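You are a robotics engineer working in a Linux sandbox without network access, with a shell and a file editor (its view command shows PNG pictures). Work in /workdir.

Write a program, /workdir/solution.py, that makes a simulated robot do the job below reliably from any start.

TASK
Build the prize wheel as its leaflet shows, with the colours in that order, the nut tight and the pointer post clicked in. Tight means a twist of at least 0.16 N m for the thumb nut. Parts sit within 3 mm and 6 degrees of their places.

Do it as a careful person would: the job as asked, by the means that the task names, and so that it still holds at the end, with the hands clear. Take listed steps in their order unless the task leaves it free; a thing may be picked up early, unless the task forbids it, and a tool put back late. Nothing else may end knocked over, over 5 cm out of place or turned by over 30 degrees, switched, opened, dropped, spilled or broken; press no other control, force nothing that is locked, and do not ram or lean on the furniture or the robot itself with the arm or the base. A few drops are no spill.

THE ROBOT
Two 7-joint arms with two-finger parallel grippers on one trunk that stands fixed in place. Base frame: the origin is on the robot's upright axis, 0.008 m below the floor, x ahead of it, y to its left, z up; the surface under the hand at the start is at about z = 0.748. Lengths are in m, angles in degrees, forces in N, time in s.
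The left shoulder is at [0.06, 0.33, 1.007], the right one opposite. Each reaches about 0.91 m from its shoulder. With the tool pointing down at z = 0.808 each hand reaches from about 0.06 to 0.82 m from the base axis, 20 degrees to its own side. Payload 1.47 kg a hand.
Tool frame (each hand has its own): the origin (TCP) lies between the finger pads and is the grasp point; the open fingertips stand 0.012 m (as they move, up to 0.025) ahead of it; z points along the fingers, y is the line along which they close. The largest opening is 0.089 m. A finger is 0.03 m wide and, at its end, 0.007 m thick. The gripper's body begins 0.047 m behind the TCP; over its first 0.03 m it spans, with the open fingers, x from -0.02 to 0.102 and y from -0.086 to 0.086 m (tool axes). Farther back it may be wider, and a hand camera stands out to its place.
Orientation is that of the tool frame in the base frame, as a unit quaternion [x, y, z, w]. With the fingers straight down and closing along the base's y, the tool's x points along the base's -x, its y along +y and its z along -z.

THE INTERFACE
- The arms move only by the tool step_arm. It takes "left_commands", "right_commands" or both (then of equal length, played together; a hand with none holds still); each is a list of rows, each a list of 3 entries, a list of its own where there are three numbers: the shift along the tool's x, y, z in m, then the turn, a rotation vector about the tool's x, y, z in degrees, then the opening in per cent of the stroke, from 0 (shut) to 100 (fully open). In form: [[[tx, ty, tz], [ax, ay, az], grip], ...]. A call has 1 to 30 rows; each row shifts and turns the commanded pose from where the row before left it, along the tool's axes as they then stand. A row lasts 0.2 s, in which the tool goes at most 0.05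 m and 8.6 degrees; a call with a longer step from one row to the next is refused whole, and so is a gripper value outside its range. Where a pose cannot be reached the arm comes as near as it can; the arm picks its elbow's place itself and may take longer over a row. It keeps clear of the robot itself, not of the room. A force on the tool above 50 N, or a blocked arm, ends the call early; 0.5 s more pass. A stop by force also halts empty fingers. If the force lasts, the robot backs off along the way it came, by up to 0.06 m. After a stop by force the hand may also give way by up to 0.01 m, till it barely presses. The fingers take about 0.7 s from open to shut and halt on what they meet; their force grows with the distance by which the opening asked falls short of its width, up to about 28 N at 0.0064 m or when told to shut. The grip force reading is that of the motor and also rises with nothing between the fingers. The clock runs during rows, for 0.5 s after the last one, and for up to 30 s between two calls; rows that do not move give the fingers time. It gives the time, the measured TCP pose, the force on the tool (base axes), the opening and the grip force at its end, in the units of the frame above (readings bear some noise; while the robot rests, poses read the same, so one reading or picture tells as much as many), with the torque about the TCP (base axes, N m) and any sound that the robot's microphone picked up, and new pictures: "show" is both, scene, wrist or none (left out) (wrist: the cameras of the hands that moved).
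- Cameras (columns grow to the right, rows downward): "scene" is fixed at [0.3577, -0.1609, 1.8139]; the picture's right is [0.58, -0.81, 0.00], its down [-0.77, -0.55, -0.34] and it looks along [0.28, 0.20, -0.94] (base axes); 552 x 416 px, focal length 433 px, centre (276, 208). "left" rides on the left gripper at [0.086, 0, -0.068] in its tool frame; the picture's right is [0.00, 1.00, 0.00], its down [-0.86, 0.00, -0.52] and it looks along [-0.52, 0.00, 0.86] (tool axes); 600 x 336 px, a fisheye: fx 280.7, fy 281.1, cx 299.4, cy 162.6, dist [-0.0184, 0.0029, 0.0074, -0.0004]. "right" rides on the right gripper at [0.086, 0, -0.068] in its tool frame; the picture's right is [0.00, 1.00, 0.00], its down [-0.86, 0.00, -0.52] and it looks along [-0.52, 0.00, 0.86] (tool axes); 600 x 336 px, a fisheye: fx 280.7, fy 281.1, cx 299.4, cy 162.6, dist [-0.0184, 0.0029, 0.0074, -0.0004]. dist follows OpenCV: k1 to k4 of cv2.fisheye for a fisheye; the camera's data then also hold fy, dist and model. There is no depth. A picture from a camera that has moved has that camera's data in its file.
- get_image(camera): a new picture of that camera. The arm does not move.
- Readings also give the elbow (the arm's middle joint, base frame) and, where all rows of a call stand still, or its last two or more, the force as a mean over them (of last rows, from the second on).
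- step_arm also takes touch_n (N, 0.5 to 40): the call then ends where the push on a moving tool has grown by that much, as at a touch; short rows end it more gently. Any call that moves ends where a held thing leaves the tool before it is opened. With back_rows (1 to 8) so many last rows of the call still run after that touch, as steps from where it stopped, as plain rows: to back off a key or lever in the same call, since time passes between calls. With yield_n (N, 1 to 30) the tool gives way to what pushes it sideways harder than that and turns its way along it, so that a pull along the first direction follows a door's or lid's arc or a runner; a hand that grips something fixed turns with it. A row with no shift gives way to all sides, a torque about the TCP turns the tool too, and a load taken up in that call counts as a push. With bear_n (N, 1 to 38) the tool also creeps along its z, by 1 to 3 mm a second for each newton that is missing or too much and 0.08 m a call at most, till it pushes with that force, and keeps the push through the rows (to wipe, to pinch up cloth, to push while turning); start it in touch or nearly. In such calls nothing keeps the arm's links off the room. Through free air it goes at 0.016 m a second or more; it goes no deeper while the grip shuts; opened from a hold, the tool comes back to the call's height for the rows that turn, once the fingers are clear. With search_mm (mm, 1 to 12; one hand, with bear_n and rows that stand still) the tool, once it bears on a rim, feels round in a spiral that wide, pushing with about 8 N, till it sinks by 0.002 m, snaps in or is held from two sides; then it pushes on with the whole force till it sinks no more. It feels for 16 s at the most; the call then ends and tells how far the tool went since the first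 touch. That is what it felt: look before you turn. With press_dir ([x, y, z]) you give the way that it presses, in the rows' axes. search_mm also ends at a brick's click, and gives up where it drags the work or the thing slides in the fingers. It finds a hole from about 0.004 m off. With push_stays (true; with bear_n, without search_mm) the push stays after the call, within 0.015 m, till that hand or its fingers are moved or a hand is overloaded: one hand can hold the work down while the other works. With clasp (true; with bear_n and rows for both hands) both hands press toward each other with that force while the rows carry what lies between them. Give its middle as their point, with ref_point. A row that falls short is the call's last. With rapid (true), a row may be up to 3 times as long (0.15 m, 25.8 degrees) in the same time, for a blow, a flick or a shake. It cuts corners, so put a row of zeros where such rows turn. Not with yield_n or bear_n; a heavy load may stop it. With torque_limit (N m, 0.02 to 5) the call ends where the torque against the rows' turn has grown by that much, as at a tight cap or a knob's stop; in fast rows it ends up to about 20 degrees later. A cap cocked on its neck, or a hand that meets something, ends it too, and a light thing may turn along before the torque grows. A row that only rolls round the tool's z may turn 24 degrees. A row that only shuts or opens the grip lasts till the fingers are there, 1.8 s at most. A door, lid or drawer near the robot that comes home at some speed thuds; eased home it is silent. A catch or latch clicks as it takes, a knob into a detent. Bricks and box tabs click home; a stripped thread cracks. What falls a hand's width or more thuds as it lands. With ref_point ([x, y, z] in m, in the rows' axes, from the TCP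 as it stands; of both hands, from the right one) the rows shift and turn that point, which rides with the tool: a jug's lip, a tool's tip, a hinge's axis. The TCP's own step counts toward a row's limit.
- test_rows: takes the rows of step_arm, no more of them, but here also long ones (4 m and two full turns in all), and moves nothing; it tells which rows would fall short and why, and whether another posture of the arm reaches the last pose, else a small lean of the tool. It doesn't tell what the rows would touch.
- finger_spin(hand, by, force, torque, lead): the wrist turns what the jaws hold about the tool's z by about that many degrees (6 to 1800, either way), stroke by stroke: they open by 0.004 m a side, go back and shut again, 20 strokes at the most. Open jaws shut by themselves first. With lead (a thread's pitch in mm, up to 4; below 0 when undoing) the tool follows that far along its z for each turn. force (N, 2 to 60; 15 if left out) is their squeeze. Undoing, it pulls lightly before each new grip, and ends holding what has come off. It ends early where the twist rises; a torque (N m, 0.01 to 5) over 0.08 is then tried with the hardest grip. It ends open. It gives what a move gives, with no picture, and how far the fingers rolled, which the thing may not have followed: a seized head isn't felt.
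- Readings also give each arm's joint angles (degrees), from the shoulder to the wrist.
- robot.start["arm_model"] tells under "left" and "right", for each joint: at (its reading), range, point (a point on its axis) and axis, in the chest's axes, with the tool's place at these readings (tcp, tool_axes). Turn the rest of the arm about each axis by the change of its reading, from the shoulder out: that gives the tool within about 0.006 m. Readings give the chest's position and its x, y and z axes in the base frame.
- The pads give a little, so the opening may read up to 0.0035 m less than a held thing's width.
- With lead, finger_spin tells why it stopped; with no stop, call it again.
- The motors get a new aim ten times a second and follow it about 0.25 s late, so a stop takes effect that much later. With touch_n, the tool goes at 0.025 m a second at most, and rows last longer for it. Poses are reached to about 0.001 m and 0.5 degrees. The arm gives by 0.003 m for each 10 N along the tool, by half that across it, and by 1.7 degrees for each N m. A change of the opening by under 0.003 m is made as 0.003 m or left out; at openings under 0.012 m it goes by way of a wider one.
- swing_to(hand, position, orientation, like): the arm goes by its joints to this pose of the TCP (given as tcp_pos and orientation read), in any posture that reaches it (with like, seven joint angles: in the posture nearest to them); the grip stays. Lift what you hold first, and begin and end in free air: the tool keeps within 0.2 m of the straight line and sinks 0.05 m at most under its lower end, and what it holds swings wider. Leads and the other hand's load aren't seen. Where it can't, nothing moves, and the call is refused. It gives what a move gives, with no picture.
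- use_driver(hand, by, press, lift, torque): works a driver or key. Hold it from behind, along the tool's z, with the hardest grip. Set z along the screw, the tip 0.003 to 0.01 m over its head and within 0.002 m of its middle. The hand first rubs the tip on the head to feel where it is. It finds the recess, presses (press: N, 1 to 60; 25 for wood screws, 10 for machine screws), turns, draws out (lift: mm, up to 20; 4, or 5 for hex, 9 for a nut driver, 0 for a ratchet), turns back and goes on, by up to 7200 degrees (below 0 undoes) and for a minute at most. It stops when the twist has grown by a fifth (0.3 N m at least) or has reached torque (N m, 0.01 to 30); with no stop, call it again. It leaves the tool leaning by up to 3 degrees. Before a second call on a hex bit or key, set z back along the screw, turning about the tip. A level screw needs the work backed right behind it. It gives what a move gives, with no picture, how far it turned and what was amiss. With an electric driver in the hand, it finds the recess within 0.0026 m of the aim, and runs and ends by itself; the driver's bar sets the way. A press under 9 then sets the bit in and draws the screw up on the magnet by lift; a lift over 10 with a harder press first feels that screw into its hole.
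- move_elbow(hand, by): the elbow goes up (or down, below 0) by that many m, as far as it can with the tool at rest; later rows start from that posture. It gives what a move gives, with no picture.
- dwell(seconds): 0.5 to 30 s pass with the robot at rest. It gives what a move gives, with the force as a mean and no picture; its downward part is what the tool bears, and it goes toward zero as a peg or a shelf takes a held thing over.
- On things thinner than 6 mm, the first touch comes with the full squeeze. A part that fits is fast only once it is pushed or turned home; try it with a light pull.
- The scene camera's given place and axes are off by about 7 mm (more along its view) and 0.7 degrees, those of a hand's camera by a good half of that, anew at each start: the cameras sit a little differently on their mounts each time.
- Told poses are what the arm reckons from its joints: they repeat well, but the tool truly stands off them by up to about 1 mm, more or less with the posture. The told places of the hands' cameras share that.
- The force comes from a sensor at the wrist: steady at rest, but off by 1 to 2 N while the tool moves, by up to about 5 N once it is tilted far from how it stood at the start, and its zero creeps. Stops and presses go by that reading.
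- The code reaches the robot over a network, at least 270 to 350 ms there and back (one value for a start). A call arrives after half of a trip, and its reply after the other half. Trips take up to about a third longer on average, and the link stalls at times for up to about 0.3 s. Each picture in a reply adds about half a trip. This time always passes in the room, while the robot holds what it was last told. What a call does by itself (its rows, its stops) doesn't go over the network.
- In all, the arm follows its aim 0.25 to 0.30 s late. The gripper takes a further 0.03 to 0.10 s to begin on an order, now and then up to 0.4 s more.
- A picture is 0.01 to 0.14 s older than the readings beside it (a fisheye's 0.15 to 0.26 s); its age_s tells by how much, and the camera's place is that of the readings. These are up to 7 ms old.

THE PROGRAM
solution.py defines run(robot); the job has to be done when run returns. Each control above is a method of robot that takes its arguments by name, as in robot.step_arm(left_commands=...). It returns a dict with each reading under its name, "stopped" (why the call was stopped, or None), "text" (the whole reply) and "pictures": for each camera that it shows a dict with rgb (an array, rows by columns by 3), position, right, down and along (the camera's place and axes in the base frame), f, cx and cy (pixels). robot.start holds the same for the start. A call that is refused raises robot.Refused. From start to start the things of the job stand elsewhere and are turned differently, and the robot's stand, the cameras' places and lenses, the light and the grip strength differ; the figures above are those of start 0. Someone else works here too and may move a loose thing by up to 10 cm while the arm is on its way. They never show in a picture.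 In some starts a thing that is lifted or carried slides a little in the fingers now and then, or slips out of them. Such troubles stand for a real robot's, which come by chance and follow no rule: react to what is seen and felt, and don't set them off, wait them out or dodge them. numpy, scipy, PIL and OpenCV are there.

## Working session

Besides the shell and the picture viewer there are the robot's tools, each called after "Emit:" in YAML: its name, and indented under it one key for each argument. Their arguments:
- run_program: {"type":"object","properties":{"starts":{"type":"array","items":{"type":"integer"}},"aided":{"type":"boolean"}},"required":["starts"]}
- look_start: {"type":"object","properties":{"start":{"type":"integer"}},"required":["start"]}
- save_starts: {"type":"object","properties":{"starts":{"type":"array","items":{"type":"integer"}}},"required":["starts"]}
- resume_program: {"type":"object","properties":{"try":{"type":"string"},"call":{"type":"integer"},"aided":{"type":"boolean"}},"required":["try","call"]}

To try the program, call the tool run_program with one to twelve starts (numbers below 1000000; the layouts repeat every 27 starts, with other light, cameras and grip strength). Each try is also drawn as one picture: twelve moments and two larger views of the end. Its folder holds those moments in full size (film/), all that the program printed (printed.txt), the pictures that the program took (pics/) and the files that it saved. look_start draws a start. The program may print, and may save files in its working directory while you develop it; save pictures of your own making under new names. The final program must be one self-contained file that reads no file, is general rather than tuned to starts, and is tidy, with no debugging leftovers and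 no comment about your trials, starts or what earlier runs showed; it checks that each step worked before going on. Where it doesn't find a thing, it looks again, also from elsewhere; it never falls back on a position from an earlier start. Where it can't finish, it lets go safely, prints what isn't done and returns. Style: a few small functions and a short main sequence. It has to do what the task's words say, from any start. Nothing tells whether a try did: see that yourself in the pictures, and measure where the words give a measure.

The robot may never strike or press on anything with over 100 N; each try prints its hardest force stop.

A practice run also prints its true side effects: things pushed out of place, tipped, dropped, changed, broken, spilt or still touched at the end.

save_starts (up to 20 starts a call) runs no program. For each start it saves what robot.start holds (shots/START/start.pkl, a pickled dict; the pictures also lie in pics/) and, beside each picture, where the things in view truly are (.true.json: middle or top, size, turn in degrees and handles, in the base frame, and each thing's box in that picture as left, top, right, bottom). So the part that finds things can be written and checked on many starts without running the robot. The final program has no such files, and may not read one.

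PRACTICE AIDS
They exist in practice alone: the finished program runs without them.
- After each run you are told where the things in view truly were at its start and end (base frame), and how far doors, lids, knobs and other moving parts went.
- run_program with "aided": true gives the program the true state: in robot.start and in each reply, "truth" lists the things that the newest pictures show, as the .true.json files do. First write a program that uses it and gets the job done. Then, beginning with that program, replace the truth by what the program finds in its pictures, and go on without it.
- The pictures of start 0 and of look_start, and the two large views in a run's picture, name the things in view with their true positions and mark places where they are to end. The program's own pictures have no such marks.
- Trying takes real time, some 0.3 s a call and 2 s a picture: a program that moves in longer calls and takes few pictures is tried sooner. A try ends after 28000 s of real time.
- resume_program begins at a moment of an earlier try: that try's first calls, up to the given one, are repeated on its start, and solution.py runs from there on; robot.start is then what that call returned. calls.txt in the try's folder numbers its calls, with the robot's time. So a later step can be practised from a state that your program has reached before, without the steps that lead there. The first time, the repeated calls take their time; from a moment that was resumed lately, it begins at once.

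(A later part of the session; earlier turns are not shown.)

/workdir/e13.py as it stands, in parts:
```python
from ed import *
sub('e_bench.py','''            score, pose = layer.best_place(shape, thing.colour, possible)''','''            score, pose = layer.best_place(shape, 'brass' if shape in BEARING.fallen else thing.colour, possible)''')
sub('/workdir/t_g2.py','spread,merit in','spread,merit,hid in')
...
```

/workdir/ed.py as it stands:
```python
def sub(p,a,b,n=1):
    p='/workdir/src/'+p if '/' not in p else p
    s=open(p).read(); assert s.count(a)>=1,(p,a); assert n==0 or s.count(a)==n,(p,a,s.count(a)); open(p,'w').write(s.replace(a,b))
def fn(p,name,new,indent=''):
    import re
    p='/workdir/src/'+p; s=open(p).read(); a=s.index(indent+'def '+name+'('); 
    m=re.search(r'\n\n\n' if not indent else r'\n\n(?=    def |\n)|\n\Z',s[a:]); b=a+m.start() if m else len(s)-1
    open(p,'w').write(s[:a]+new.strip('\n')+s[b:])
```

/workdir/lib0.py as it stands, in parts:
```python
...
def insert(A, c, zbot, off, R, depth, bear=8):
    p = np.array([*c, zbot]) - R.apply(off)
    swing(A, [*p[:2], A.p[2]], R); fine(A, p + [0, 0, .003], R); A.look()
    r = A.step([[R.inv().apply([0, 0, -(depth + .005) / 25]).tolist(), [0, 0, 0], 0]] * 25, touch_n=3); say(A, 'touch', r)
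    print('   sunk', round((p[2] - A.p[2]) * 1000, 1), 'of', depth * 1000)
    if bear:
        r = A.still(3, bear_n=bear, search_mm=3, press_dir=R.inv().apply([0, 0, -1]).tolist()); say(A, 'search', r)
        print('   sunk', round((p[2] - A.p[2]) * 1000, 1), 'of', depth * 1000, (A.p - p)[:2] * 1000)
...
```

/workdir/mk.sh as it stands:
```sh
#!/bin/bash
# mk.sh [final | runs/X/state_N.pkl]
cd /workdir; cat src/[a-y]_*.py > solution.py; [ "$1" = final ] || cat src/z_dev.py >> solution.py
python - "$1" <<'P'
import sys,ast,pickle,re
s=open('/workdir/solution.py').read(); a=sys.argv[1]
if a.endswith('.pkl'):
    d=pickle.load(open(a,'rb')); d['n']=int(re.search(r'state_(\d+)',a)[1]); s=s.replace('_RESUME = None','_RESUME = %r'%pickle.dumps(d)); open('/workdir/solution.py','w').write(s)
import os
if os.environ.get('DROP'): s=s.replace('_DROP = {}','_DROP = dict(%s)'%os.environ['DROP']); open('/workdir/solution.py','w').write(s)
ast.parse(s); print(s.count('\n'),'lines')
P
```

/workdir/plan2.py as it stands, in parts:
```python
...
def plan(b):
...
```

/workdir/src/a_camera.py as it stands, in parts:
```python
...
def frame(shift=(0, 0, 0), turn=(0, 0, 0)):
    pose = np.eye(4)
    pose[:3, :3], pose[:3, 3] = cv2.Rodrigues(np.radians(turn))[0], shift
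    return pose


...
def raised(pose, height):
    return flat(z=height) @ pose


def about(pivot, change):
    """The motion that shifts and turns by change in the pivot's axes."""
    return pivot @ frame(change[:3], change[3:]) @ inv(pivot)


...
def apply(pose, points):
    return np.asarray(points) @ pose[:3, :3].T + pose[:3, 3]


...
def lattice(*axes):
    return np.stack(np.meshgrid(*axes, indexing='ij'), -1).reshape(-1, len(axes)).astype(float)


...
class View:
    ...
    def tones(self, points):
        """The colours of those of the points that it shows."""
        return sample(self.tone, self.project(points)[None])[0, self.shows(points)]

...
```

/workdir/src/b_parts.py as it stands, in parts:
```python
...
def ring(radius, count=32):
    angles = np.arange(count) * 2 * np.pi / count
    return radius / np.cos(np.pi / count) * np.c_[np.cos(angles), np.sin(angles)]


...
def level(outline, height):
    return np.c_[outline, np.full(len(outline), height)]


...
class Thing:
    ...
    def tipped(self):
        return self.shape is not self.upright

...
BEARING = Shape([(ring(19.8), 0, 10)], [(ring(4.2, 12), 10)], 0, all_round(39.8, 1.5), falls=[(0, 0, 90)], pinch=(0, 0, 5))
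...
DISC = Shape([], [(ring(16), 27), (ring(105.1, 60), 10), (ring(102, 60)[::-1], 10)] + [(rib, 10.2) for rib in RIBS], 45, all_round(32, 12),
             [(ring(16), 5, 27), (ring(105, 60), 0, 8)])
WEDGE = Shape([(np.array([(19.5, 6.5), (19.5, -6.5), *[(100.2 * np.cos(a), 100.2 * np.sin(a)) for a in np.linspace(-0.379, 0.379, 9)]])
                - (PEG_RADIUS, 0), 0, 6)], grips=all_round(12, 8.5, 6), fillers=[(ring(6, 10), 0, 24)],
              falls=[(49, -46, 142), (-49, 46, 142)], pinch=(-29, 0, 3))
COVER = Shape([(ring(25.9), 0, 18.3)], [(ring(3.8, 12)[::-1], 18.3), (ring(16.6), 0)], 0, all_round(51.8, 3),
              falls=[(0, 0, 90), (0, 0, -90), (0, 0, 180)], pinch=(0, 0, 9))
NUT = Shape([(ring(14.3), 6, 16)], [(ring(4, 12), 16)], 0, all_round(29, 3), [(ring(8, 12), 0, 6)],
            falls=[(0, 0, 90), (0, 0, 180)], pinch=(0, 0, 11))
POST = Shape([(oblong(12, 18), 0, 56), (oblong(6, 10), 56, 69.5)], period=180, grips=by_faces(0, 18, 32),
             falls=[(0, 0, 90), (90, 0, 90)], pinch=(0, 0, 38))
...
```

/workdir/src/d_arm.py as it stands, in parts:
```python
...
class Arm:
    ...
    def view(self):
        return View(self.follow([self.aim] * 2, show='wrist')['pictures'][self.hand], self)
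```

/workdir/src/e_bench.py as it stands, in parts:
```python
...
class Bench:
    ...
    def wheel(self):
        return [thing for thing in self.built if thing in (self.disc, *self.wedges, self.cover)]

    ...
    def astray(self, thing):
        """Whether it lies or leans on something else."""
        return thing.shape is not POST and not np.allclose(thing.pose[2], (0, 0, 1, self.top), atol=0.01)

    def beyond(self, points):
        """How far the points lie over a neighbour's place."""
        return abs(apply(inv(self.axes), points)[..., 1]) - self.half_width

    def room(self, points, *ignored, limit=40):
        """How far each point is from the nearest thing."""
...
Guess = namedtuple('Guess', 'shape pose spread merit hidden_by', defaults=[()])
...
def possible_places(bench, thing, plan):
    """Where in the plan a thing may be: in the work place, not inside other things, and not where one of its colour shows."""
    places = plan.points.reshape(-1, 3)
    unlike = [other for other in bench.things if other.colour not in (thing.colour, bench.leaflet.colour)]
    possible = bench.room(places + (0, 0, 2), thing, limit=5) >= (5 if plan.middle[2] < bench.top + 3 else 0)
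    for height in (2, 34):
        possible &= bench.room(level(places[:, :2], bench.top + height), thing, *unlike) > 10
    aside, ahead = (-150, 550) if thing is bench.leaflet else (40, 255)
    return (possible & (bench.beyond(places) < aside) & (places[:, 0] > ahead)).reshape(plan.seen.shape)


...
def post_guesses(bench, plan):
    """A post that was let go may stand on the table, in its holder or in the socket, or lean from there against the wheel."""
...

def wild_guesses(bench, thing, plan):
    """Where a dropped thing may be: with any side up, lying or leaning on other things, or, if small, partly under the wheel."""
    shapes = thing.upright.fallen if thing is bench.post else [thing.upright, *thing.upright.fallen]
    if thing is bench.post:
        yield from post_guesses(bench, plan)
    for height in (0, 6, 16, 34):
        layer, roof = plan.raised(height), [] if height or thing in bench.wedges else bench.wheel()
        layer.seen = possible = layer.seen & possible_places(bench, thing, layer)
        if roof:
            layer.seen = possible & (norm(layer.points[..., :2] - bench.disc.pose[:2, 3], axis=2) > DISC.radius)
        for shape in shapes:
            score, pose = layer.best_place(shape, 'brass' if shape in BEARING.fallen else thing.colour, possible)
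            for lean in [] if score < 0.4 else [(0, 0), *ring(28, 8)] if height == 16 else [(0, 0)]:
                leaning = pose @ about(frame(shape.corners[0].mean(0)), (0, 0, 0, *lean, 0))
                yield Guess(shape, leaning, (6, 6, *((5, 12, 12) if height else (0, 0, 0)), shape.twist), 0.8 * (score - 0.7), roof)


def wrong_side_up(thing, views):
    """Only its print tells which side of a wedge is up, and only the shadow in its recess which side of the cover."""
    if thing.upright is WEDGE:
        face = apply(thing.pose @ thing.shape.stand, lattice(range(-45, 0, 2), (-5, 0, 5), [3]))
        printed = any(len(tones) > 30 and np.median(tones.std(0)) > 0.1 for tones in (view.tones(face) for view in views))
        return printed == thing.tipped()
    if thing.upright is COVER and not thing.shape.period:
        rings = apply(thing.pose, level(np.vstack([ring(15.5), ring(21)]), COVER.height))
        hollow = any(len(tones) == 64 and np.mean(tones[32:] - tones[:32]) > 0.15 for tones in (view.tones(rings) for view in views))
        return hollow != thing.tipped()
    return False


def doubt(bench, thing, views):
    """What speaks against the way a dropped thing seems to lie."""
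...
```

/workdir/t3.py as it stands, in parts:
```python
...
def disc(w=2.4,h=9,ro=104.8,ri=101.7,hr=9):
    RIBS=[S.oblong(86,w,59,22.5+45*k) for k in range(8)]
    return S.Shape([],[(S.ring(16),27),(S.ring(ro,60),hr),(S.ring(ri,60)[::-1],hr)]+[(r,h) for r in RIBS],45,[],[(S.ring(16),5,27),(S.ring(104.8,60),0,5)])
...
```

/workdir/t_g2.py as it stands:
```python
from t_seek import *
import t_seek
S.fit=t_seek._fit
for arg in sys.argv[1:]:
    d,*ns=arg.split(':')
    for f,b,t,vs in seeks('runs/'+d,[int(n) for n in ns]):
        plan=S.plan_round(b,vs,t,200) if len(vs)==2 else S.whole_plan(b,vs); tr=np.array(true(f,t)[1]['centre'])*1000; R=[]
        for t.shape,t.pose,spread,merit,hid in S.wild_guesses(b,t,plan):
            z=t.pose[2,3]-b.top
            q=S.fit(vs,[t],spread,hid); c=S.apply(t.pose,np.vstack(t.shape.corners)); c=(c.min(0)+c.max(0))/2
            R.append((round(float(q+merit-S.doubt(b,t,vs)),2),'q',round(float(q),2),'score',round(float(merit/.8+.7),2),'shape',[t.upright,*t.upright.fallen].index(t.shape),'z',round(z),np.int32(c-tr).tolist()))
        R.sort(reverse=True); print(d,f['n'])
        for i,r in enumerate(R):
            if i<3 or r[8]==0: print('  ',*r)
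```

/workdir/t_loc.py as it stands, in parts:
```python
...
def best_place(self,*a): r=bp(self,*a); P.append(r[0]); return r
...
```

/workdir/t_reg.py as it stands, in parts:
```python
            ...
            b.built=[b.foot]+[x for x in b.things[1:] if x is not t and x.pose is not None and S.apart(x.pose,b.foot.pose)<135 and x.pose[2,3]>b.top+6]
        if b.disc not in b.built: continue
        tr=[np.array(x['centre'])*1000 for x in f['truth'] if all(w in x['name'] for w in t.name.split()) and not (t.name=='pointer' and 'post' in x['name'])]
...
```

View /workdir/v/a.png

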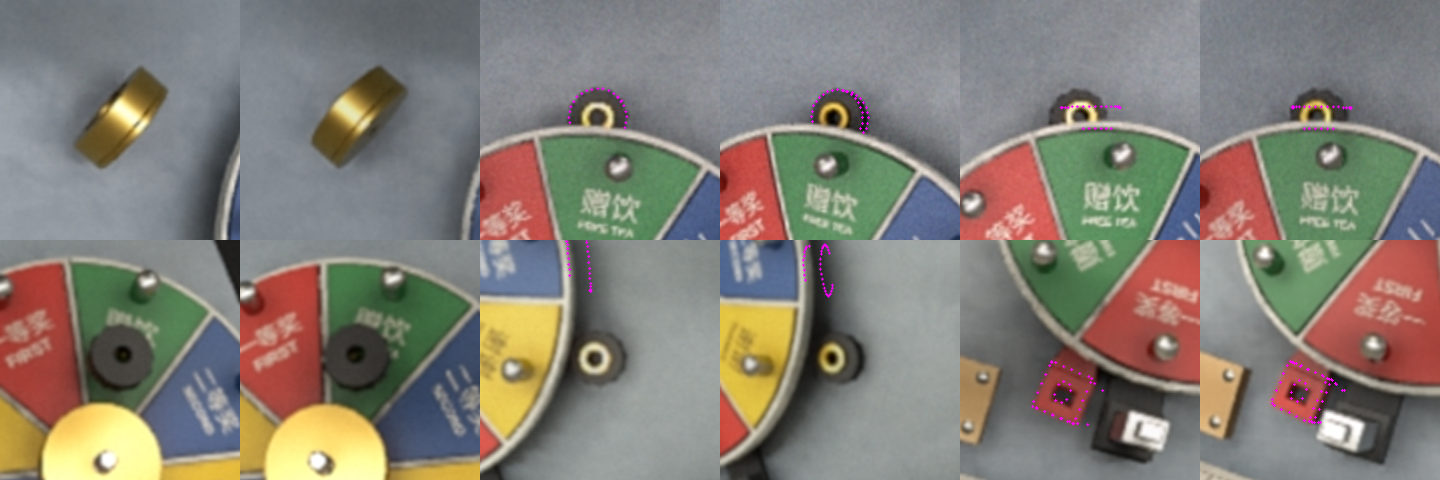

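```bash
cd /workdir && cat > e14.py <<'E'
from ed import *
sub('e_bench.py','''    def beyond(self, points):''','''    def within_wheel(self, points):
        """Whether the points lie within the mounted wheel's outline, as seen from above."""
        return self.disc in self.built and norm(points[..., :2] - self.disc.pose[:2, 3], axis=-1) < DISC.radius

    def beyond(self, points):''')
sub('e_bench.py','''    for height in (2, 34):
        possible &= bench.room(level(places[:, :2], bench.top + height), thing, *unlike) > 10
''','''    possible &= bench.room(level(places[:, :2], bench.top + np.where(bench.within_wheel(places), 34, 2)), thing, *unlike) > 10
''')
fn('e_bench.py','wild_guesses','''
def wild_guesses(bench, thing, plan):
    """Where a dropped thing may be: with any side up, lying or leaning on other things, or, if small, partly under the wheel.

    A round one stays on its rim only on the table, and the bearing then shows its brass cage.
    """
    shapes = thing.upright.fallen if thing is bench.post else [thing.upright, *thing.upright.fallen]
    if thing is bench.post:
        yield from post_guesses(bench, plan)
    for height in (0, 6, 16, 34):
        layer, roof = plan.raised(height), [] if height or thing in bench.wedges else bench.wheel()
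        possible = layer.seen & possible_places(bench, thing, layer)
        layer.seen = possible & ~bench.within_wheel(layer.points) if roof else possible
        for shape in shapes:
            on_rim = shape.period > thing.upright.period == 0
            score, pose = layer.best_place(shape, 'brass' if shape in BEARING.fallen else thing.colour, possible)
            if score < 0.4:
                continue
            if on_rim or not height:
                yield Guess(shape, raised(pose, -height), (6, 6, 0, 0, 0, shape.twist), 0.8 * (score - 0.7), roof)
                continue
            for lean in [(0, 0), *ring(28, 8)] if height == 16 else [(0, 0)]:
                leaning = pose @ about(frame(shape.corners[0].mean(0)), (0, 0, 0, *lean, 0))
                yield Guess(shape, leaning, (6, 6, 5, 12, 12, shape.twist), 0.8 * (score - 0.7))
''')
fn('e_bench.py','wrong_side_up','''
def wrong_side_up(thing, views):
    """Which side is up shows only in a wedge's print, in the shadow of the cover's recess and in the nut's bright insert."""
    if thing.upright is WEDGE:
        face = apply(thing.pose @ thing.shape.stand, lattice(range(-45, 0, 2), (-5, 0, 5), [3]))
        printed = any(len(tones) > 30 and np.median(tones.std(0)) > 0.1 for tones in (view.tones(face) for view in views))
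        return printed == thing.tipped()
    if thing.upright in (COVER, NUT) and not thing.shape.period:
        dark, bright = (15.5, 21) if thing.upright is COVER else (11, 5.5)
        rings = apply(thing.pose, level(np.vstack([ring(dark), ring(bright)]), thing.shape.height))
        underside = any(len(tones) == 64 and np.mean(tones[32:] - tones[:32]) > 0.15 for tones in (view.tones(rings) for view in views))
        return underside != thing.tipped()
    return False
''')
E
python e14.py; python t_g2.py 067_start5424:100:119:123 067_start5406:445:452:506:512 067_start5416:487 067_start5419:415:1158 | awk '/^0/{k=0;print;next} k++<3'
```

```text
067_start5424 100
   0.41 q 0.39 score 0.79 shape 1 z 0 [127, -245, 1]
   0.39 q 0.51 score 0.62 shape 1 z 0 [-1, 2, 1]
   0.31 q 0.39 score 0.66 shape 1 z 0 [127, -245, 1]
067_start5424 119
   0.45 q 0.45 score 0.76 shape 1 z 0 [125, -256, 1]
   0.14 q 0.26 score 0.62 shape 1 z 0 [-233, 365, 1]
   0.12 q 0.22 score 0.63 shape 1 z 0 [433, 361, 1]
067_start5424 123
   0.44 q 0.49 score 0.7 shape 1 z 0 [156, -258, 1]
   0.2 q 0.2 score 0.76 shape 1 z 0 [306, -490, 1]
   0.18 q 0.21 score 0.73 shape 1 z 0 [307, -490, 1]
067_start5406 445
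   0.55 q 0.56 score 0.75 shape 2 z 0 [-1, 0, 0]
   0.55 q 0.56 score 0.75 shape 1 z 0 [-1, 0, 0]
   0.36 q 0.36 score 0.76 shape 2 z 0 [-175, -212, 0]
067_start5406 452
   0.56 q 0.42 score 0.88 shape 0 z 0 [8, 14, -16]
   0.5 q 0.41 score 0.88 shape 3 z 0 [0, 1, -16]
   0.36 q 0.54 score 0.86 shape 0 z 6 [6, 13, -12]
067_start5406 506
   0.59 q 0.78 score 0.52 shape 2 z 0 [-1, 0, 0]
   0.28 q 0.46 score 0.54 shape 1 z 0 [0, 3, 6]
   0.26 q 0.7 score 0.52 shape 0 z 0 [0, 0, 0]
067_start5406 512
   0.35 q 0.58 score 0.48 shape 1 z 0 [0, 0, 6]
   0.29 q 0.58 score 0.41 shape 1 z 0 [0, 0, 6]
   0.2 q 0.42 score 0.5 shape 1 z 0 [0, -2, 6]
067_start5416 487
   0.5 q 0.71 score 0.68 shape 0 z 18 [0, 0, 0]
   0.49 q 0.71 score 0.68 shape 0 z 16 [0, 0, 0]
   0.46 q 0.58 score 0.68 shape 0 z 18 [0, 0, 1]
067_start5419 415
   0.35 q 0.27 score 0.87 shape 1 z 0 [45, -76, 6]
   0.27 q 0.49 score 0.48 shape 2 z 0 [0, 0, 0]
   0.21 q 0.35 score 0.58 shape 1 z 0 [4, -25, 6]
067_start5419 1158
   0.34 q 0.44 score 0.7 shape 0 z 16 [0, -2, 0]
   0.33 q 0.43 score 0.7 shape 0 z 17 [0, -1, 0]
   0.33 q 0.42 score 0.7 shape 0 z 17 [0, -2, 0]
```

```bash
cd /workdir && cat > e15.py <<'E'
from ed import *
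fn('e_bench.py','doubt','''
def doubt(bench, thing, views):
    """What speaks against the way a dropped thing seems to lie: off the table with nothing to prop it, or on it inside another."""
    gap = bench.room(apply(thing.pose, thing.shape.points), thing).min()
    misplaced = np.clip(gap / 35, 0.1, 0.3) if bench.astray(thing) else 0.3 * (gap < -2 and thing.shape is not POST)
    return misplaced + 0.05 * thing.tipped() + 0.3 * wrong_side_up(thing, views)
''')
E
python e15.py; python t_g2.py 067_start5424:100:119:123 067_start5419:415 | awk '/^0/{k=0;print;next} k++<3'; export OMP_NUM_THREADS=1 OPENBLAS_NUM_THREADS=1; sed -i 's/        if b.disc not in b.built: continue//' t_reg.py; (SRC=src_bak8 nohup python t_reg.py > /tmp/r1.txt 2>&1 &) ; (nohup python t_reg.py > /tmp/r2.txt 2>&1 &); ./mk.sh final; python lint.py
```

```text
067_start5424 100
   0.39 q 0.51 score 0.62 shape 1 z 0 [-1, 2, 1]
   0.11 q 0.39 score 0.79 shape 1 z 0 [127, -245, 1]
   0.03 q 0.26 score 0.53 shape 0 z 6 [53, -273, -6]
067_start5424 119
   0.15 q 0.45 score 0.76 shape 1 z 0 [125, -256, 1]
   0.14 q 0.26 score 0.62 shape 1 z 0 [-233, 365, 1]
   0.12 q 0.22 score 0.63 shape 1 z 0 [433, 361, 1]
067_start5424 123
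   0.2 q 0.2 score 0.76 shape 1 z 0 [306, -490, 1]
   0.18 q 0.21 score 0.73 shape 1 z 0 [307, -490, 1]
   0.14 q 0.49 score 0.7 shape 1 z 0 [156, -258, 1]
067_start5419 415
   0.35 q 0.27 score 0.87 shape 1 z 0 [45, -76, 6]
   0.27 q 0.49 score 0.48 shape 2 z 0 [0, 0, 0]
   0.14 q 0.33 score 0.73 shape 2 z 34 [49, -68, 39]
1430 lines
unused set()
long []
```

Emit:
run_program:
  starts: [694486,474675,824698,915455,393212,415192,540168,629304,468880,587405,931912,714886]

```text
start 694486: the program ran to its end; ended at 994 s after 405 calls; force stops 0; side effects: none; picture: runs/068_start694486/film.png
truly, at the start (base frame, m): spindle foot middle [0.65, -0.128, 0.782], turned -90.0 degrees; thrust bearing middle [0.414, -0.063, 0.752], turned -42.0 degrees; ribbed disc middle [0.477, -0.36, 0.76], turned -74.0 degrees; red prize wedge middle [0.687, 0.095, 0.759], turned 86.0 degrees; yellow prize wedge middle [0.558, 0.188, 0.759], turned -86.0 degrees; blue prize wedge middle [0.441, 0.025, 0.759], turned 176.0 degrees; green prize wedge middle [0.803, 0.296, 0.759], turned -89.0 degrees; red prize wedge middle [0.564, 0.01, 0.759], turned -90.0 degrees; yellow prize wedge middle [0.548, 0.294, 0.759], turned 176.0 degrees; blue prize wedge middle [0.69, 0.203, 0.759], turned -111.0 degrees; green prize wedge middle [0.55, 0.102, 0.759], turned 90.0 degrees; hub cover middle [0.703, 0.004, 0.756], turned -169.0 degrees; red pointer middle [0.74, -0.396, 0.755], turned 19.0 degrees; thumb nut middle [0.833, 0.103, 0.755], turned -68.0 degrees; pointer post middle [0.755, -0.238, 0.785], turned -90.0 degrees; red plug middle [0.456, 0.463, 0.753], turned -180.0 degrees
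truly, at the end (base frame, m): spindle foot middle [0.65, -0.128, 0.782], turned -90.0 degrees; ribbed disc middle [0.62, -0.128, 0.786], turned -45.0 degrees; red prize wedge middle [0.56, -0.128, 0.79], turned 90.0 degrees; yellow prize wedge middle [0.663, -0.085, 0.79], turned -45.0 degrees; blue prize wedge middle [0.62, -0.068, 0.79], turned 0.0 degrees; green prize wedge middle [0.663, -0.171, 0.79], turned -135.0 degrees; red prize wedge middle [0.681, -0.128, 0.79], turned -90.0 degrees; yellow prize wedge middle [0.577, -0.171, 0.79], turned 136.0 degrees; blue prize wedge middle [0.62, -0.189, 0.79], turned -180.0 degrees; green prize wedge middle [0.577, -0.085, 0.79], turned 45.0 degrees; hub cover middle [0.62, -0.128, 0.795], turned -168.0 degrees; red pointer middle [0.726, -0.128, 0.819], turned -90.0 degrees; thumb nut middle [0.62, -0.128, 0.813], turned 64.0 degrees; pointer post middle [0.747, -0.128, 0.789], turned -90.0 degrees; blue plug middle [0.368, 0.458, 0.753], turned -180.0 degrees; yellow plug middle [0.412, 0.526, 0.754], turned -180.0 degrees

start 474675: the program ran to its end; ended at 840 s after 387 calls; force stops 0; side effects: none; picture: runs/068_start474675/film.png
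truly, at the start (base frame, m): spindle foot middle [0.615, -0.085, 0.773], turned -91.0 degrees; thrust bearing middle [0.734, 0.164, 0.743], turned 124.0 degrees; ribbed disc middle [0.522, -0.313, 0.751], turned 105.0 degrees; red prize wedge middle [0.309, 0.153, 0.75], turned -101.0 degrees; yellow prize wedge middle [0.53, 0.244, 0.75], turned -103.0 degrees; blue prize wedge middle [0.482, 0.058, 0.75], turned -84.0 degrees; green prize wedge middle [0.631, 0.356, 0.75], turned 165.0 degrees; red prize wedge middle [0.602, 0.054, 0.75], turned -90.0 degrees; yellow prize wedge middle [0.485, 0.375, 0.75], turned 27.0 degrees; blue prize wedge middle [0.641, 0.189, 0.75], turned -104.0 degrees; green prize wedge middle [0.517, 0.146, 0.75], turned 89.0 degrees; hub cover middle [0.361, 0.053, 0.747], turned -17.0 degrees; red pointer middle [0.706, -0.342, 0.746], turned 167.0 degrees; thumb nut middle [0.86, 0.269, 0.746], turned 25.0 degrees; pointer post middle [0.718, -0.196, 0.776], turned -91.0 degrees; red plug middle [0.427, 0.508, 0.744], turned 179.0 degrees
truly, at the end (base frame, m): spindle foot middle [0.615, -0.085, 0.773], turned -91.0 degrees; ribbed disc middle [0.584, -0.085, 0.777], turned 106.0 degrees; red prize wedge middle [0.529, 0.096, 0.75], turned 84.0 degrees; yellow prize wedge middle [0.629, -0.043, 0.786], turned -47.0 degrees; blue prize wedge middle [0.588, -0.024, 0.786], turned -4.0 degrees; green prize wedge middle [0.631, 0.356, 0.75], turned 165.0 degrees; red prize wedge middle [0.646, -0.084, 0.785], turned -91.0 degrees; yellow prize wedge middle [0.485, 0.375, 0.75], turned 27.0 degrees; blue prize wedge middle [0.641, 0.189, 0.75], turned -104.0 degrees; green prize wedge middle [0.544, -0.04, 0.786], turned 40.0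 degrees; hub cover middle [0.361, 0.053, 0.747], turned -17.0 degrees; red pointer middle [0.706, -0.342, 0.746], turned 167.0 degrees; thumb nut middle [0.86, 0.269, 0.746], turned 25.0 degrees; pointer post middle [0.718, -0.196, 0.776], turned -91.0 degrees; blue plug middle [0.339, 0.504, 0.744], turned 179.0 degrees; red plug middle [0.427, 0.508, 0.744], turned 179.0 degrees
Mishap: the disc slipped out
Mishap: the fingers missed the red wedge
Mishap: the disc is not where it was
Mishap: the disc is not where it was
Mishap: the disc is not where it was
Mishap: the disc is not where it was
Mishap: the disc is not where it was
Mishap: the disc is not where it was
Not done: the red wedge could not be put in place. Still loose: red wedge, yellow wedge, green wedge, blue wedge, cover, post, pointer, nut.

start 824698: the program ran to its end; ended at 973 s after 399 calls; force stops 0; side effects: none; picture: runs/068_start824698/film.png
truly, at the start (base frame, m): spindle foot middle [0.649, -0.09, 0.783], turned -94.0 degrees; thrust bearing middle [0.767, 0.01, 0.753], turned 93.0 degrees; ribbed disc middle [0.548, -0.329, 0.761], turned -91.0 degrees; red prize wedge middle [0.717, 0.189, 0.76], turned -171.0 degrees; yellow prize wedge middle [0.397, 0.133, 0.76], turned 163.0 degrees; blue prize wedge middle [0.581, 0.123, 0.76], turned -103.0 degrees; green prize wedge middle [0.76, 0.364, 0.76], turned -140.0 degrees; red prize wedge middle [0.877, 0.257, 0.76], turned 68.0 degrees; yellow prize wedge middle [0.61, 0.269, 0.76], turned -10.0 degrees; blue prize wedge middle [0.454, -0.082, 0.76], turned 150.0 degrees; green prize wedge middle [0.449, 0.248, 0.76], turned -70.0 degrees; hub cover middle [0.76, 0.09, 0.757], turned 79.0 degrees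; red pointer middle [0.743, -0.325, 0.756], turned 14.0 degrees; thumb nut middle [0.676, 0.027, 0.756], turned 65.0 degrees; pointer post middle [0.745, -0.208, 0.786], turned -94.0 degrees; blue lead middle [0.428, 0.729, 0.751]
truly, at the end (base frame, m): spindle foot middle [0.649, -0.09, 0.783], turned -94.0 degrees; ribbed disc middle [0.619, -0.088, 0.787], turned -94.0 degrees; red prize wedge middle [0.68, -0.092, 0.791], turned -94.0 degrees; yellow prize wedge middle [0.665, -0.047, 0.791], turned -49.0 degrees; blue prize wedge middle [0.614, -0.149, 0.791], turned 176.0 degrees; green prize wedge middle [0.659, -0.134, 0.791], turned -140.0 degrees; red prize wedge middle [0.559, -0.083, 0.791], turned 86.0 degrees; yellow prize wedge middle [0.573, -0.128, 0.791], turned 131.0 degrees; blue prize wedge middle [0.623, -0.027, 0.791], turned -4.0 degrees; green prize wedge middle [0.579, -0.042, 0.791], turned 41.0 degrees; hub cover middle [0.619, -0.088, 0.796], turned 76.0 degrees; red pointer middle [0.724, -0.096, 0.82], turned -94.0 degrees; thumb nut middle [0.619, -0.088, 0.814], turned 112.0 degrees; pointer post middle [0.745, -0.097, 0.791], turned -95.0 degrees; blue plug middle [0.413, 0.516, 0.754], turned 176.0 degrees; yellow plug middle [0.462, 0.58, 0.755], turned 176.0 degrees

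start 915455: the program ran to its end; ended at 1107 s after 455 calls; force stops 0; side effects: none; picture: runs/068_start915455/film.png
truly, at the start (base frame, m): spindle foot middle [0.622, 0.056, 0.766], turned -88.0 degrees; thrust bearing middle [0.719, 0.216, 0.736], turned 107.0 degrees; ribbed disc middle [0.538, -0.198, 0.745], turned -16.0 degrees; red prize wedge middle [0.63, 0.286, 0.744], turned 92.0 degrees; yellow prize wedge middle [0.325, 0.311, 0.744], turned -175.0 degrees; blue prize wedge middle [0.821, 0.39, 0.744], turned -91.0 degrees; green prize wedge middle [0.663, 0.452, 0.744], turned 99.0 degrees; red prize wedge middle [0.613, 0.19, 0.744], turned -91.0 degrees; yellow prize wedge middle [0.464, 0.423, 0.744], turned -143.0 degrees; blue prize wedge middle [0.629, 0.366, 0.744], turned -88.0 degrees; green prize wedge middle [0.451, 0.27, 0.744], turned 94.0 degrees; hub cover middle [0.438, 0.162, 0.74], turned 26.0 degrees; red pointer middle [0.81, -0.297, 0.739], turned 12.0 degrees; thumb nut middle [0.458, 0.061, 0.739], turned -93.0 degrees; pointer post middle [0.73, -0.051, 0.77], turned -88.0 degrees; lane divider middle [0.608, -0.356, 0.763], turned -88.0 degrees
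truly, at the end (base frame, m): spindle foot middle [0.622, 0.056, 0.766], turned -88.0 degrees; ribbed disc middle [0.592, 0.055, 0.771], turned 2.0 degrees; red prize wedge middle [0.531, 0.053, 0.775], turned 91.0 degrees; yellow prize wedge middle [0.633, 0.099, 0.775], turned -43.0 degrees; blue prize wedge middle [0.594, -0.006, 0.775], turned -179.0 degrees; green prize wedge middle [0.636, 0.013, 0.775], turned -133.0 degrees; red prize wedge middle [0.653, 0.056, 0.775], turned -89.0 degrees; yellow prize wedge middle [0.55, 0.011, 0.775], turned 137.0 degrees; blue prize wedge middle [0.589, 0.116, 0.775], turned 2.0 degrees; green prize wedge middle [0.548, 0.096, 0.775], turned 47.0 degrees; hub cover middle [0.592, 0.055, 0.779], turned 28.0 degrees; red pointer middle [0.698, 0.058, 0.804], turned -89.0 degrees; thumb nut middle [0.592, 0.055, 0.797], turned 24.0 degrees; pointer post middle [0.718, 0.058, 0.774], turned -88.0 degrees; blue plug middle [0.325, 0.635, 0.737], turned -178.0 degrees; red plug middle [0.413, 0.642, 0.738], turned -178.0 degrees
Mishap: the fingers missed the yellow wedge
Mishap: the red wedge slipped out
Mishap: the green wedge slipped out

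start 393212: the program ran to its end; ended at 1099 s after 440 calls; force stops 0; side effects: none; picture: runs/068_start393212/film.png
truly, at the start (base frame, m): spindle foot middle [0.679, -0.039, 0.784], turned -93.0 degrees; thrust bearing middle [0.506, 0.176, 0.754], turned -141.0 degrees; ribbed disc middle [0.521, -0.261, 0.762], turned -98.0 degrees; red prize wedge middle [0.707, 0.189, 0.761], turned 87.0 degrees; yellow prize wedge middle [0.598, 0.276, 0.761], turned -93.0 degrees; blue prize wedge middle [0.456, -0.007, 0.761], turned -37.0 degrees; green prize wedge middle [0.697, 0.288, 0.761], turned -16.0 degrees; red prize wedge middle [0.701, 0.1, 0.761], turned -105.0 degrees; yellow prize wedge middle [0.694, 0.411, 0.761], turned 112.0 degrees; blue prize wedge middle [0.846, 0.246, 0.761], turned 66.0 degrees; green prize wedge middle [0.597, 0.188, 0.761], turned 89.0 degrees; hub cover middle [0.82, 0.364, 0.758], turned 154.0 degrees; red pointer middle [0.748, -0.34, 0.757], turned -24.0 degrees; thumb nut middle [0.406, 0.233, 0.757], turned 154.0 degrees; pointer post middle [0.776, -0.155, 0.787], turned -93.0 degrees; blue plug middle [0.432, 0.563, 0.755], turned 177.0 degrees
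truly, at the end (base frame, m): spindle foot middle [0.678, -0.039, 0.784], turned -93.0 degrees; ribbed disc middle [0.648, -0.038, 0.788], turned -93.0 degrees; red prize wedge middle [0.588, -0.035, 0.792], turned 87.0 degrees; yellow prize wedge middle [0.693, 0.002, 0.792], turned -48.0 degrees; blue prize wedge middle [0.651, 0.023, 0.792], turned -3.0 degrees; green prize wedge middle [0.69, -0.083, 0.792], turned -138.0 degrees; red prize wedge middle [0.709, -0.041, 0.792], turned -93.0 degrees; yellow prize wedge middle [0.603, -0.078, 0.792], turned 132.0 degrees; blue prize wedge middle [0.646, -0.099, 0.792], turned 177.0 degrees; green prize wedge middle [0.607, 0.007, 0.792], turned 42.0 degrees; hub cover middle [0.649, -0.037, 0.797], turned 126.0 degrees; red pointer middle [0.755, -0.044, 0.821], turned -93.0 degrees; thumb nut middle [0.648, -0.038, 0.815], turned -67.0 degrees; pointer post middle [0.775, -0.045, 0.791], turned -93.0 degrees; blue plug middle [0.432, 0.563, 0.755], turned 177.0 degrees; red plug middle [0.521, 0.562, 0.755], turned 177.0 degrees
Mishap: the red wedge slipped out
Mishap: the fingers missed the blue wedge

start 415192: the program ran to its end; ended at 991 s after 405 calls; force stops 0; side effects: none; picture: runs/068_start415192/film.png
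truly, at the start (base frame, m): spindle foot middle [0.666, -0.015, 0.767], turned -94.0 degrees; thrust bearing middle [0.46, 0.167, 0.737], turned 83.0 degrees; ribbed disc middle [0.567, -0.243, 0.746], turned -95.0 degrees; red prize wedge middle [0.696, 0.213, 0.745], turned 86.0 degrees; yellow prize wedge middle [0.59, 0.312, 0.745], turned -93.0 degrees; blue prize wedge middle [0.575, 0.161, 0.745], turned 64.0 degrees; green prize wedge middle [0.699, 0.412, 0.745], turned 143.0 degrees; red prize wedge middle [0.834, 0.307, 0.745], turned -5.0 degrees; yellow prize wedge middle [0.389, 0.284, 0.745], turned -109.0 degrees; blue prize wedge middle [0.72, 0.295, 0.745], turned -90.0 degrees; green prize wedge middle [0.47, -0.062, 0.745], turned -106.0 degrees; hub cover middle [0.702, 0.125, 0.741], turned 105.0 degrees; red pointer middle [0.783, -0.302, 0.74], turned 158.0 degrees; thumb nut middle [0.482, 0.24, 0.74], turned -76.0 degrees; pointer post middle [0.763, -0.132, 0.771], turned -94.0 degrees; lane divider middle [0.613, -0.424, 0.764], turned -94.0 degrees
truly, at the end (base frame, m): spindle foot middle [0.666, -0.015, 0.767], turned -94.0 degrees; ribbed disc middle [0.636, -0.013, 0.772], turned -94.0 degrees; red prize wedge middle [0.697, -0.018, 0.776], turned -94.0 degrees; yellow prize wedge middle [0.682, 0.027, 0.776], turned -49.0 degrees; blue prize wedge middle [0.64, 0.047, 0.776], turned -4.0 degrees; green prize wedge middle [0.677, -0.059, 0.776], turned -139.0 degrees; red prize wedge middle [0.576, -0.009, 0.776], turned 86.0 degrees; yellow prize wedge middle [0.591, -0.053, 0.776], turned 131.0 degrees; blue prize wedge middle [0.632, -0.073, 0.776], turned 176.0 degrees; green prize wedge middle [0.597, 0.033, 0.776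], turned 41.0 degrees; hub cover middle [0.636, -0.013, 0.78], turned 101.0 degrees; red pointer middle [0.742, -0.021, 0.804], turned -93.0 degrees; thumb nut middle [0.636, -0.013, 0.798], turned 50.0 degrees; pointer post middle [0.763, -0.022, 0.775], turned -94.0 degrees; blue plug middle [0.425, 0.589, 0.738], turned 176.0 degrees; red plug middle [0.513, 0.588, 0.739], turned 176.0 degrees

start 540168: the program ran to its end; ended at 1130 s after 468 calls; force stops 0; side effects: none; picture: runs/068_start540168/film.png
truly, at the start (base frame, m): spindle foot middle [0.672, -0.053, 0.784], turned -84.0 degrees; thrust bearing middle [0.77, 0.231, 0.754], turned -84.0 degrees; ribbed disc middle [0.594, -0.309, 0.762], turned 164.0 degrees; red prize wedge middle [0.663, 0.177, 0.761], turned 96.0 degrees; yellow prize wedge middle [0.81, 0.359, 0.761], turned 24.0 degrees; blue prize wedge middle [0.409, 0.262, 0.761], turned -56.0 degrees; green prize wedge middle [0.648, 0.392, 0.761], turned 47.0 degrees; red prize wedge middle [0.671, 0.091, 0.761], turned -77.0 degrees; yellow prize wedge middle [0.533, 0.317, 0.761], turned -13.0 degrees; blue prize wedge middle [0.659, 0.272, 0.761], turned -98.0 degrees; green prize wedge middle [0.461, -0.002, 0.761], turned -140.0 degrees; hub cover middle [0.756, 0.14, 0.758], turned 98.0 degrees; red pointer middle [0.818, -0.286, 0.757], turned -157.0 degrees; thumb nut middle [0.552, 0.062, 0.757], turned 51.0 degrees; pointer post middle [0.787, -0.152, 0.787], turned -84.0 degrees; blue plug middle [0.333, 0.503, 0.755], turned -174.0 degrees
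truly, at the end (base frame, m): spindle foot middle [0.672, -0.053, 0.784], turned -84.0 degrees; ribbed disc middle [0.642, -0.056, 0.788], turned -175.0 degrees; red prize wedge middle [0.581, -0.062, 0.792], turned 95.0 degrees; yellow prize wedge middle [0.603, -0.103, 0.792], turned 140.0 degrees; blue prize wedge middle [0.647, -0.117, 0.792], turned -175.0 degrees; green prize wedge middle [0.689, -0.095, 0.792], turned -130.0 degrees; red prize wedge middle [0.703, -0.051, 0.792], turned -85.0 degrees; yellow prize wedge middle [0.68, -0.009, 0.792], turned -39.0 degrees; blue prize wedge middle [0.636, 0.004, 0.792], turned 6.0 degrees; green prize wedge middle [0.595, -0.018, 0.792], turned 50.0 degrees; hub cover middle [0.642, -0.056, 0.797], turned 103.0 degrees; red pointer middle [0.747, -0.045, 0.821], turned -85.0 degrees; thumb nut middle [0.641, -0.056, 0.815], turned -122.0 degrees; pointer post middle [0.768, -0.043, 0.791], turned -84.0 degrees; blue plug middle [0.333, 0.503, 0.755], turned -174.0 degrees; red plug middle [0.42, 0.516, 0.755], turned -174.0 degrees
Mishap: the disc slipped out

start 629304: the program ran to its end; ended at 1055 s after 420 calls; force stops 0; side effects: none; picture: runs/068_start629304/film.png
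truly, at the start (base frame, m): spindle foot middle [0.615, -0.085, 0.783], turned -91.0 degrees; thrust bearing middle [0.734, 0.164, 0.753], turned 124.0 degrees; ribbed disc middle [0.522, -0.313, 0.761], turned 105.0 degrees; red prize wedge middle [0.309, 0.153, 0.76], turned -101.0 degrees; yellow prize wedge middle [0.53, 0.244, 0.76], turned -103.0 degrees; blue prize wedge middle [0.482, 0.058, 0.76], turned -84.0 degrees; green prize wedge middle [0.631, 0.356, 0.76], turned 165.0 degrees; red prize wedge middle [0.602, 0.054, 0.76], turned -90.0 degrees; yellow prize wedge middle [0.485, 0.375, 0.76], turned 27.0 degrees; blue prize wedge middle [0.641, 0.189, 0.76], turned -104.0 degrees; green prize wedge middle [0.517, 0.146, 0.76], turned 89.0 degrees; hub cover middle [0.361, 0.053, 0.757], turned -17.0 degrees; red pointer middle [0.706, -0.342, 0.756], turned 167.0 degrees; thumb nut middle [0.86, 0.269, 0.756], turned 25.0 degrees; pointer post middle [0.718, -0.196, 0.786], turned -91.0 degrees; red plug middle [0.427, 0.508, 0.754], turned 179.0 degrees
truly, at the end (base frame, m): spindle foot middle [0.615, -0.085, 0.783], turned -91.0 degrees; ribbed disc middle [0.584, -0.085, 0.787], turned 135.0 degrees; red prize wedge middle [0.524, -0.085, 0.791], turned 90.0 degrees; yellow prize wedge middle [0.627, -0.043, 0.791], turned -45.0 degrees; blue prize wedge middle [0.585, -0.024, 0.791], turned 0.0 degrees; green prize wedge middle [0.627, -0.129, 0.791], turned -135.0 degrees; red prize wedge middle [0.645, -0.085, 0.791], turned -90.0 degrees; yellow prize wedge middle [0.541, -0.128, 0.791], turned 135.0 degrees; blue prize wedge middle [0.584, -0.146, 0.791], turned 180.0 degrees; green prize wedge middle [0.542, -0.042, 0.791],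 turned 45.0 degrees; hub cover middle [0.584, -0.085, 0.796], turned -18.0 degrees; red pointer middle [0.691, -0.086, 0.82], turned -90.0 degrees; thumb nut middle [0.584, -0.085, 0.814], turned 129.0 degrees; pointer post middle [0.711, -0.086, 0.79], turned -90.0 degrees; blue plug middle [0.339, 0.504, 0.754], turned 179.0 degrees; red plug middle [0.427, 0.508, 0.754], turned 179.0 degrees
Mishap: the fingers missed the blue wedge

start 468880: the program ran to its end; ended at 992 s after 410 calls; force stops 0; side effects: none; picture: runs/068_start468880/film.png
truly, at the start (base frame, m): spindle foot middle [0.63, -0.162, 0.784], turned -91.0 degrees; thrust bearing middle [0.749, 0.161, 0.754], turned -10.0 degrees; ribbed disc middle [0.488, -0.377, 0.762], turned -12.0 degrees; red prize wedge middle [0.65, 0.068, 0.761], turned 89.0 degrees; yellow prize wedge middle [0.541, 0.145, 0.761], turned -88.0 degrees; blue prize wedge middle [0.398, -0.156, 0.761], turned -23.0 degrees; green prize wedge middle [0.709, 0.294, 0.761], turned -118.0 degrees; red prize wedge middle [0.667, -0.023, 0.761], turned -102.0 degrees; yellow prize wedge middle [0.417, 0.23, 0.761], turned -131.0 degrees; blue prize wedge middle [0.657, 0.185, 0.761], turned -102.0 degrees; green prize wedge middle [0.391, 0.015, 0.761], turned 139.0 degrees; hub cover middle [0.739, 0.07, 0.758], turned 84.0 degrees; red pointer middle [0.651, -0.356, 0.757], turned 13.0 degrees; thumb nut middle [0.869, 0.132, 0.757], turned -13.0 degrees; pointer post middle [0.732, -0.274, 0.787], turned -91.0 degrees; blue plug middle [0.362, 0.431, 0.755], turned 179.0 degrees
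truly, at the end (base frame, m): spindle foot middle [0.63, -0.162, 0.784], turned -91.0 degrees; ribbed disc middle [0.599, -0.161, 0.788], turned -1.0 degrees; red prize wedge middle [0.539, -0.16, 0.792], turned 89.0 degrees; yellow prize wedge middle [0.643, -0.118, 0.792], turned -46.0 degrees; blue prize wedge middle [0.6, -0.099, 0.792], turned -1.0 degrees; green prize wedge middle [0.642, -0.204, 0.792], turned -136.0 degrees; red prize wedge middle [0.66, -0.162, 0.792], turned -91.0 degrees; yellow prize wedge middle [0.555, -0.204, 0.792], turned 134.0 degrees; blue prize wedge middle [0.599, -0.222, 0.792], turned 179.0 degrees; green prize wedge middle [0.557, -0.117, 0.792], turned 44.0 degrees; hub cover middle [0.6, -0.161, 0.797], turned 83.0 degrees; red pointer middle [0.706, -0.163, 0.821], turned -91.0 degrees; thumb nut middle [0.599, -0.161, 0.815], turned 83.0 degrees; pointer post middle [0.726, -0.164, 0.791], turned -91.0 degrees; yellow plug middle [0.407, 0.498, 0.756], turned 179.0 degrees; blue plug middle [0.362, 0.431, 0.755], turned 179.0 degrees

start 587405: the program ran to its end; ended at 1065 s after 423 calls; force stops 0; side effects: none; picture: runs/068_start587405/film.png
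truly, at the start (base frame, m): spindle foot middle [0.622, 0.056, 0.783], turned -88.0 degrees; thrust bearing middle [0.719, 0.216, 0.753], turned 107.0 degrees; ribbed disc middle [0.538, -0.198, 0.761], turned -16.0 degrees; red prize wedge middle [0.63, 0.286, 0.76], turned 92.0 degrees; yellow prize wedge middle [0.325, 0.311, 0.76], turned -175.0 degrees; blue prize wedge middle [0.821, 0.39, 0.76], turned -91.0 degrees; green prize wedge middle [0.663, 0.453, 0.76], turned 99.0 degrees; red prize wedge middle [0.613, 0.19, 0.76], turned -91.0 degrees; yellow prize wedge middle [0.464, 0.423, 0.76], turned -143.0 degrees; blue prize wedge middle [0.629, 0.366, 0.76], turned -88.0 degrees; green prize wedge middle [0.451, 0.27, 0.76], turned 94.0 degrees; hub cover middle [0.438, 0.162, 0.757], turned 26.0 degrees; red pointer middle [0.81, -0.297, 0.756], turned 12.0 degrees; thumb nut middle [0.458, 0.061, 0.756], turned -93.0 degrees; pointer post middle [0.73, -0.051, 0.786], turned -88.0 degrees; lane divider middle [0.608, -0.356, 0.78], turned -88.0 degrees
truly, at the end (base frame, m): spindle foot middle [0.622, 0.056, 0.783], turned -89.0 degrees; ribbed disc middle [0.592, 0.055, 0.787], turned 2.0 degrees; red prize wedge middle [0.532, 0.053, 0.791], turned 92.0 degrees; yellow prize wedge middle [0.634, 0.099, 0.791], turned -43.0 degrees; blue prize wedge middle [0.594, -0.006, 0.791], turned -178.0 degrees; green prize wedge middle [0.637, 0.013, 0.791], turned -133.0 degrees; red prize wedge middle [0.654, 0.056, 0.791], turned -88.0 degrees; yellow prize wedge middle [0.551, 0.01, 0.791], turned 137.0 degrees; blue prize wedge middle [0.59, 0.116, 0.791], turned 1.0 degrees; green prize wedge middle [0.548, 0.096, 0.791], turned 47.0 degrees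; hub cover middle [0.592, 0.055, 0.796], turned 28.0 degrees; red pointer middle [0.698, 0.058, 0.82], turned -89.0 degrees; thumb nut middle [0.592, 0.055, 0.814], turned 24.0 degrees; pointer post middle [0.719, 0.058, 0.79], turned -89.0 degrees; blue plug middle [0.325, 0.635, 0.754], turned -178.0 degrees; red plug middle [0.413, 0.642, 0.754], turned -178.0 degrees
Mishap: the fingers missed the green wedge

start 931912: the program ran to its end; ended at 1105 s after 445 calls; force stops 0; side effects: none; picture: runs/068_start931912/film.png
truly, at the start (base frame, m): spindle foot middle [0.506, -0.007, 0.767], turned 93.0 degrees; thrust bearing middle [0.761, 0.139, 0.737], turned 72.0 degrees; ribbed disc middle [0.478, -0.268, 0.745], turned 26.0 degrees; red prize wedge middle [0.656, 0.23, 0.744], turned 94.0 degrees; yellow prize wedge middle [0.513, 0.318, 0.744], turned -63.0 degrees; blue prize wedge middle [0.562, 0.14, 0.744], turned -91.0 degrees; green prize wedge middle [0.75, 0.377, 0.744], turned 80.0 degrees; red prize wedge middle [0.67, 0.137, 0.744], turned -83.0 degrees; yellow prize wedge middle [0.534, 0.434, 0.744], turned -159.0 degrees; blue prize wedge middle [0.652, 0.31, 0.744], turned -86.0 degrees; green prize wedge middle [0.543, 0.223, 0.744], turned 94.0 degrees; hub cover middle [0.643, 0.399, 0.741], turned 70.0 degrees; red pointer middle [0.92, -0.217, 0.74], turned 140.0 degrees; thumb nut middle [0.677, 0.04, 0.74], turned 122.0 degrees; pointer post middle [0.768, -0.103, 0.77], turned -86.0 degrees; red plug middle [0.426, 0.577, 0.738], turned -176.0 degrees
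truly, at the end (base frame, m): spindle foot middle [0.506, -0.007, 0.767], turned 93.0 degrees; ribbed disc middle [0.537, -0.005, 0.771], turned 48.0 degrees; red prize wedge middle [0.598, -0.003, 0.775], turned -87.0 degrees; yellow prize wedge middle [0.496, -0.05, 0.775], turned 137.0 degrees; blue prize wedge middle [0.539, -0.067, 0.775], turned -178.0 degrees; green prize wedge middle [0.492, 0.036, 0.775], turned 48.0 degrees; red prize wedge middle [0.476, -0.008, 0.775], turned 93.0 degrees; yellow prize wedge middle [0.578, 0.04, 0.775], turned -43.0 degrees; blue prize wedge middle [0.534, 0.056, 0.775], turned 2.0 degrees; green prize wedge middle [0.582, -0.046, 0.775], turned -133.0 degrees; hub cover middle [0.537, -0.005, 0.78], turned 73.0 degrees; red pointer middle [0.43, -0.011, 0.804], turned 93.0 degrees; thumb nut middle [0.536, -0.005, 0.798], turned -115.0 degrees; pointer post middle [0.41, -0.012, 0.775], turned -87.0 degrees; blue plug middle [0.338, 0.567, 0.738], turned -176.0 degrees; red plug middle [0.426, 0.577, 0.738], turned -176.0 degrees
Mishap: the fingers missed the green wedge

start 714886: the program ran to its end; ended at 978 s after 401 calls; force stops 0; side effects: none; picture: runs/068_start714886/film.png
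truly, at the start (base frame, m): spindle foot middle [0.506, -0.007, 0.773], turned 93.0 degrees; thrust bearing middle [0.761, 0.139, 0.743], turned 72.0 degrees; ribbed disc middle [0.478, -0.268, 0.752], turned 26.0 degrees; red prize wedge middle [0.656, 0.23, 0.751], turned 94.0 degrees; yellow prize wedge middle [0.513, 0.318, 0.751], turned -63.0 degrees; blue prize wedge middle [0.562, 0.14, 0.751], turned -91.0 degrees; green prize wedge middle [0.75, 0.377, 0.751], turned 80.0 degrees; red prize wedge middle [0.67, 0.137, 0.751], turned -83.0 degrees; yellow prize wedge middle [0.534, 0.434, 0.751], turned -159.0 degrees; blue prize wedge middle [0.652, 0.31, 0.751], turned -86.0 degrees; green prize wedge middle [0.543, 0.223, 0.751], turned 94.0 degrees; hub cover middle [0.643, 0.399, 0.747], turned 70.0 degrees; red pointer middle [0.92, -0.217, 0.746], turned 140.0 degrees; thumb nut middle [0.677, 0.04, 0.746], turned 122.0 degrees; pointer post middle [0.768, -0.103, 0.777], turned -86.0 degrees; red plug middle [0.426, 0.577, 0.745], turned -176.0 degrees
truly, at the end (base frame, m): spindle foot middle [0.506, -0.006, 0.773], turned 93.0 degrees; ribbed disc middle [0.537, -0.005, 0.778], turned 48.0 degrees; red prize wedge middle [0.598, -0.002, 0.782], turned -87.0 degrees; yellow prize wedge middle [0.496, -0.05, 0.782], turned 138.0 degrees; blue prize wedge middle [0.541, -0.066, 0.782], turned -177.0 degrees; green prize wedge middle [0.492, 0.035, 0.782], turned 48.0 degrees; red prize wedge middle [0.476, -0.008, 0.782], turned 93.0 degrees; yellow prize wedge middle [0.578, 0.041, 0.782], turned -42.0 degrees; blue prize wedge middle [0.534, 0.056, 0.782], turned 3.0 degrees; green prize wedge middle [0.583, -0.046, 0.782], turned -132.0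 degrees; hub cover middle [0.536, -0.005, 0.786], turned 74.0 degrees; red pointer middle [0.43, -0.011, 0.811], turned 93.0 degrees; thumb nut middle [0.536, -0.005, 0.804], turned -107.0 degrees; pointer post middle [0.41, -0.012, 0.781], turned -87.0 degrees; blue plug middle [0.338, 0.567, 0.744], turned -176.0 degrees; red plug middle [0.426, 0.577, 0.745], turned -176.0 degrees
```

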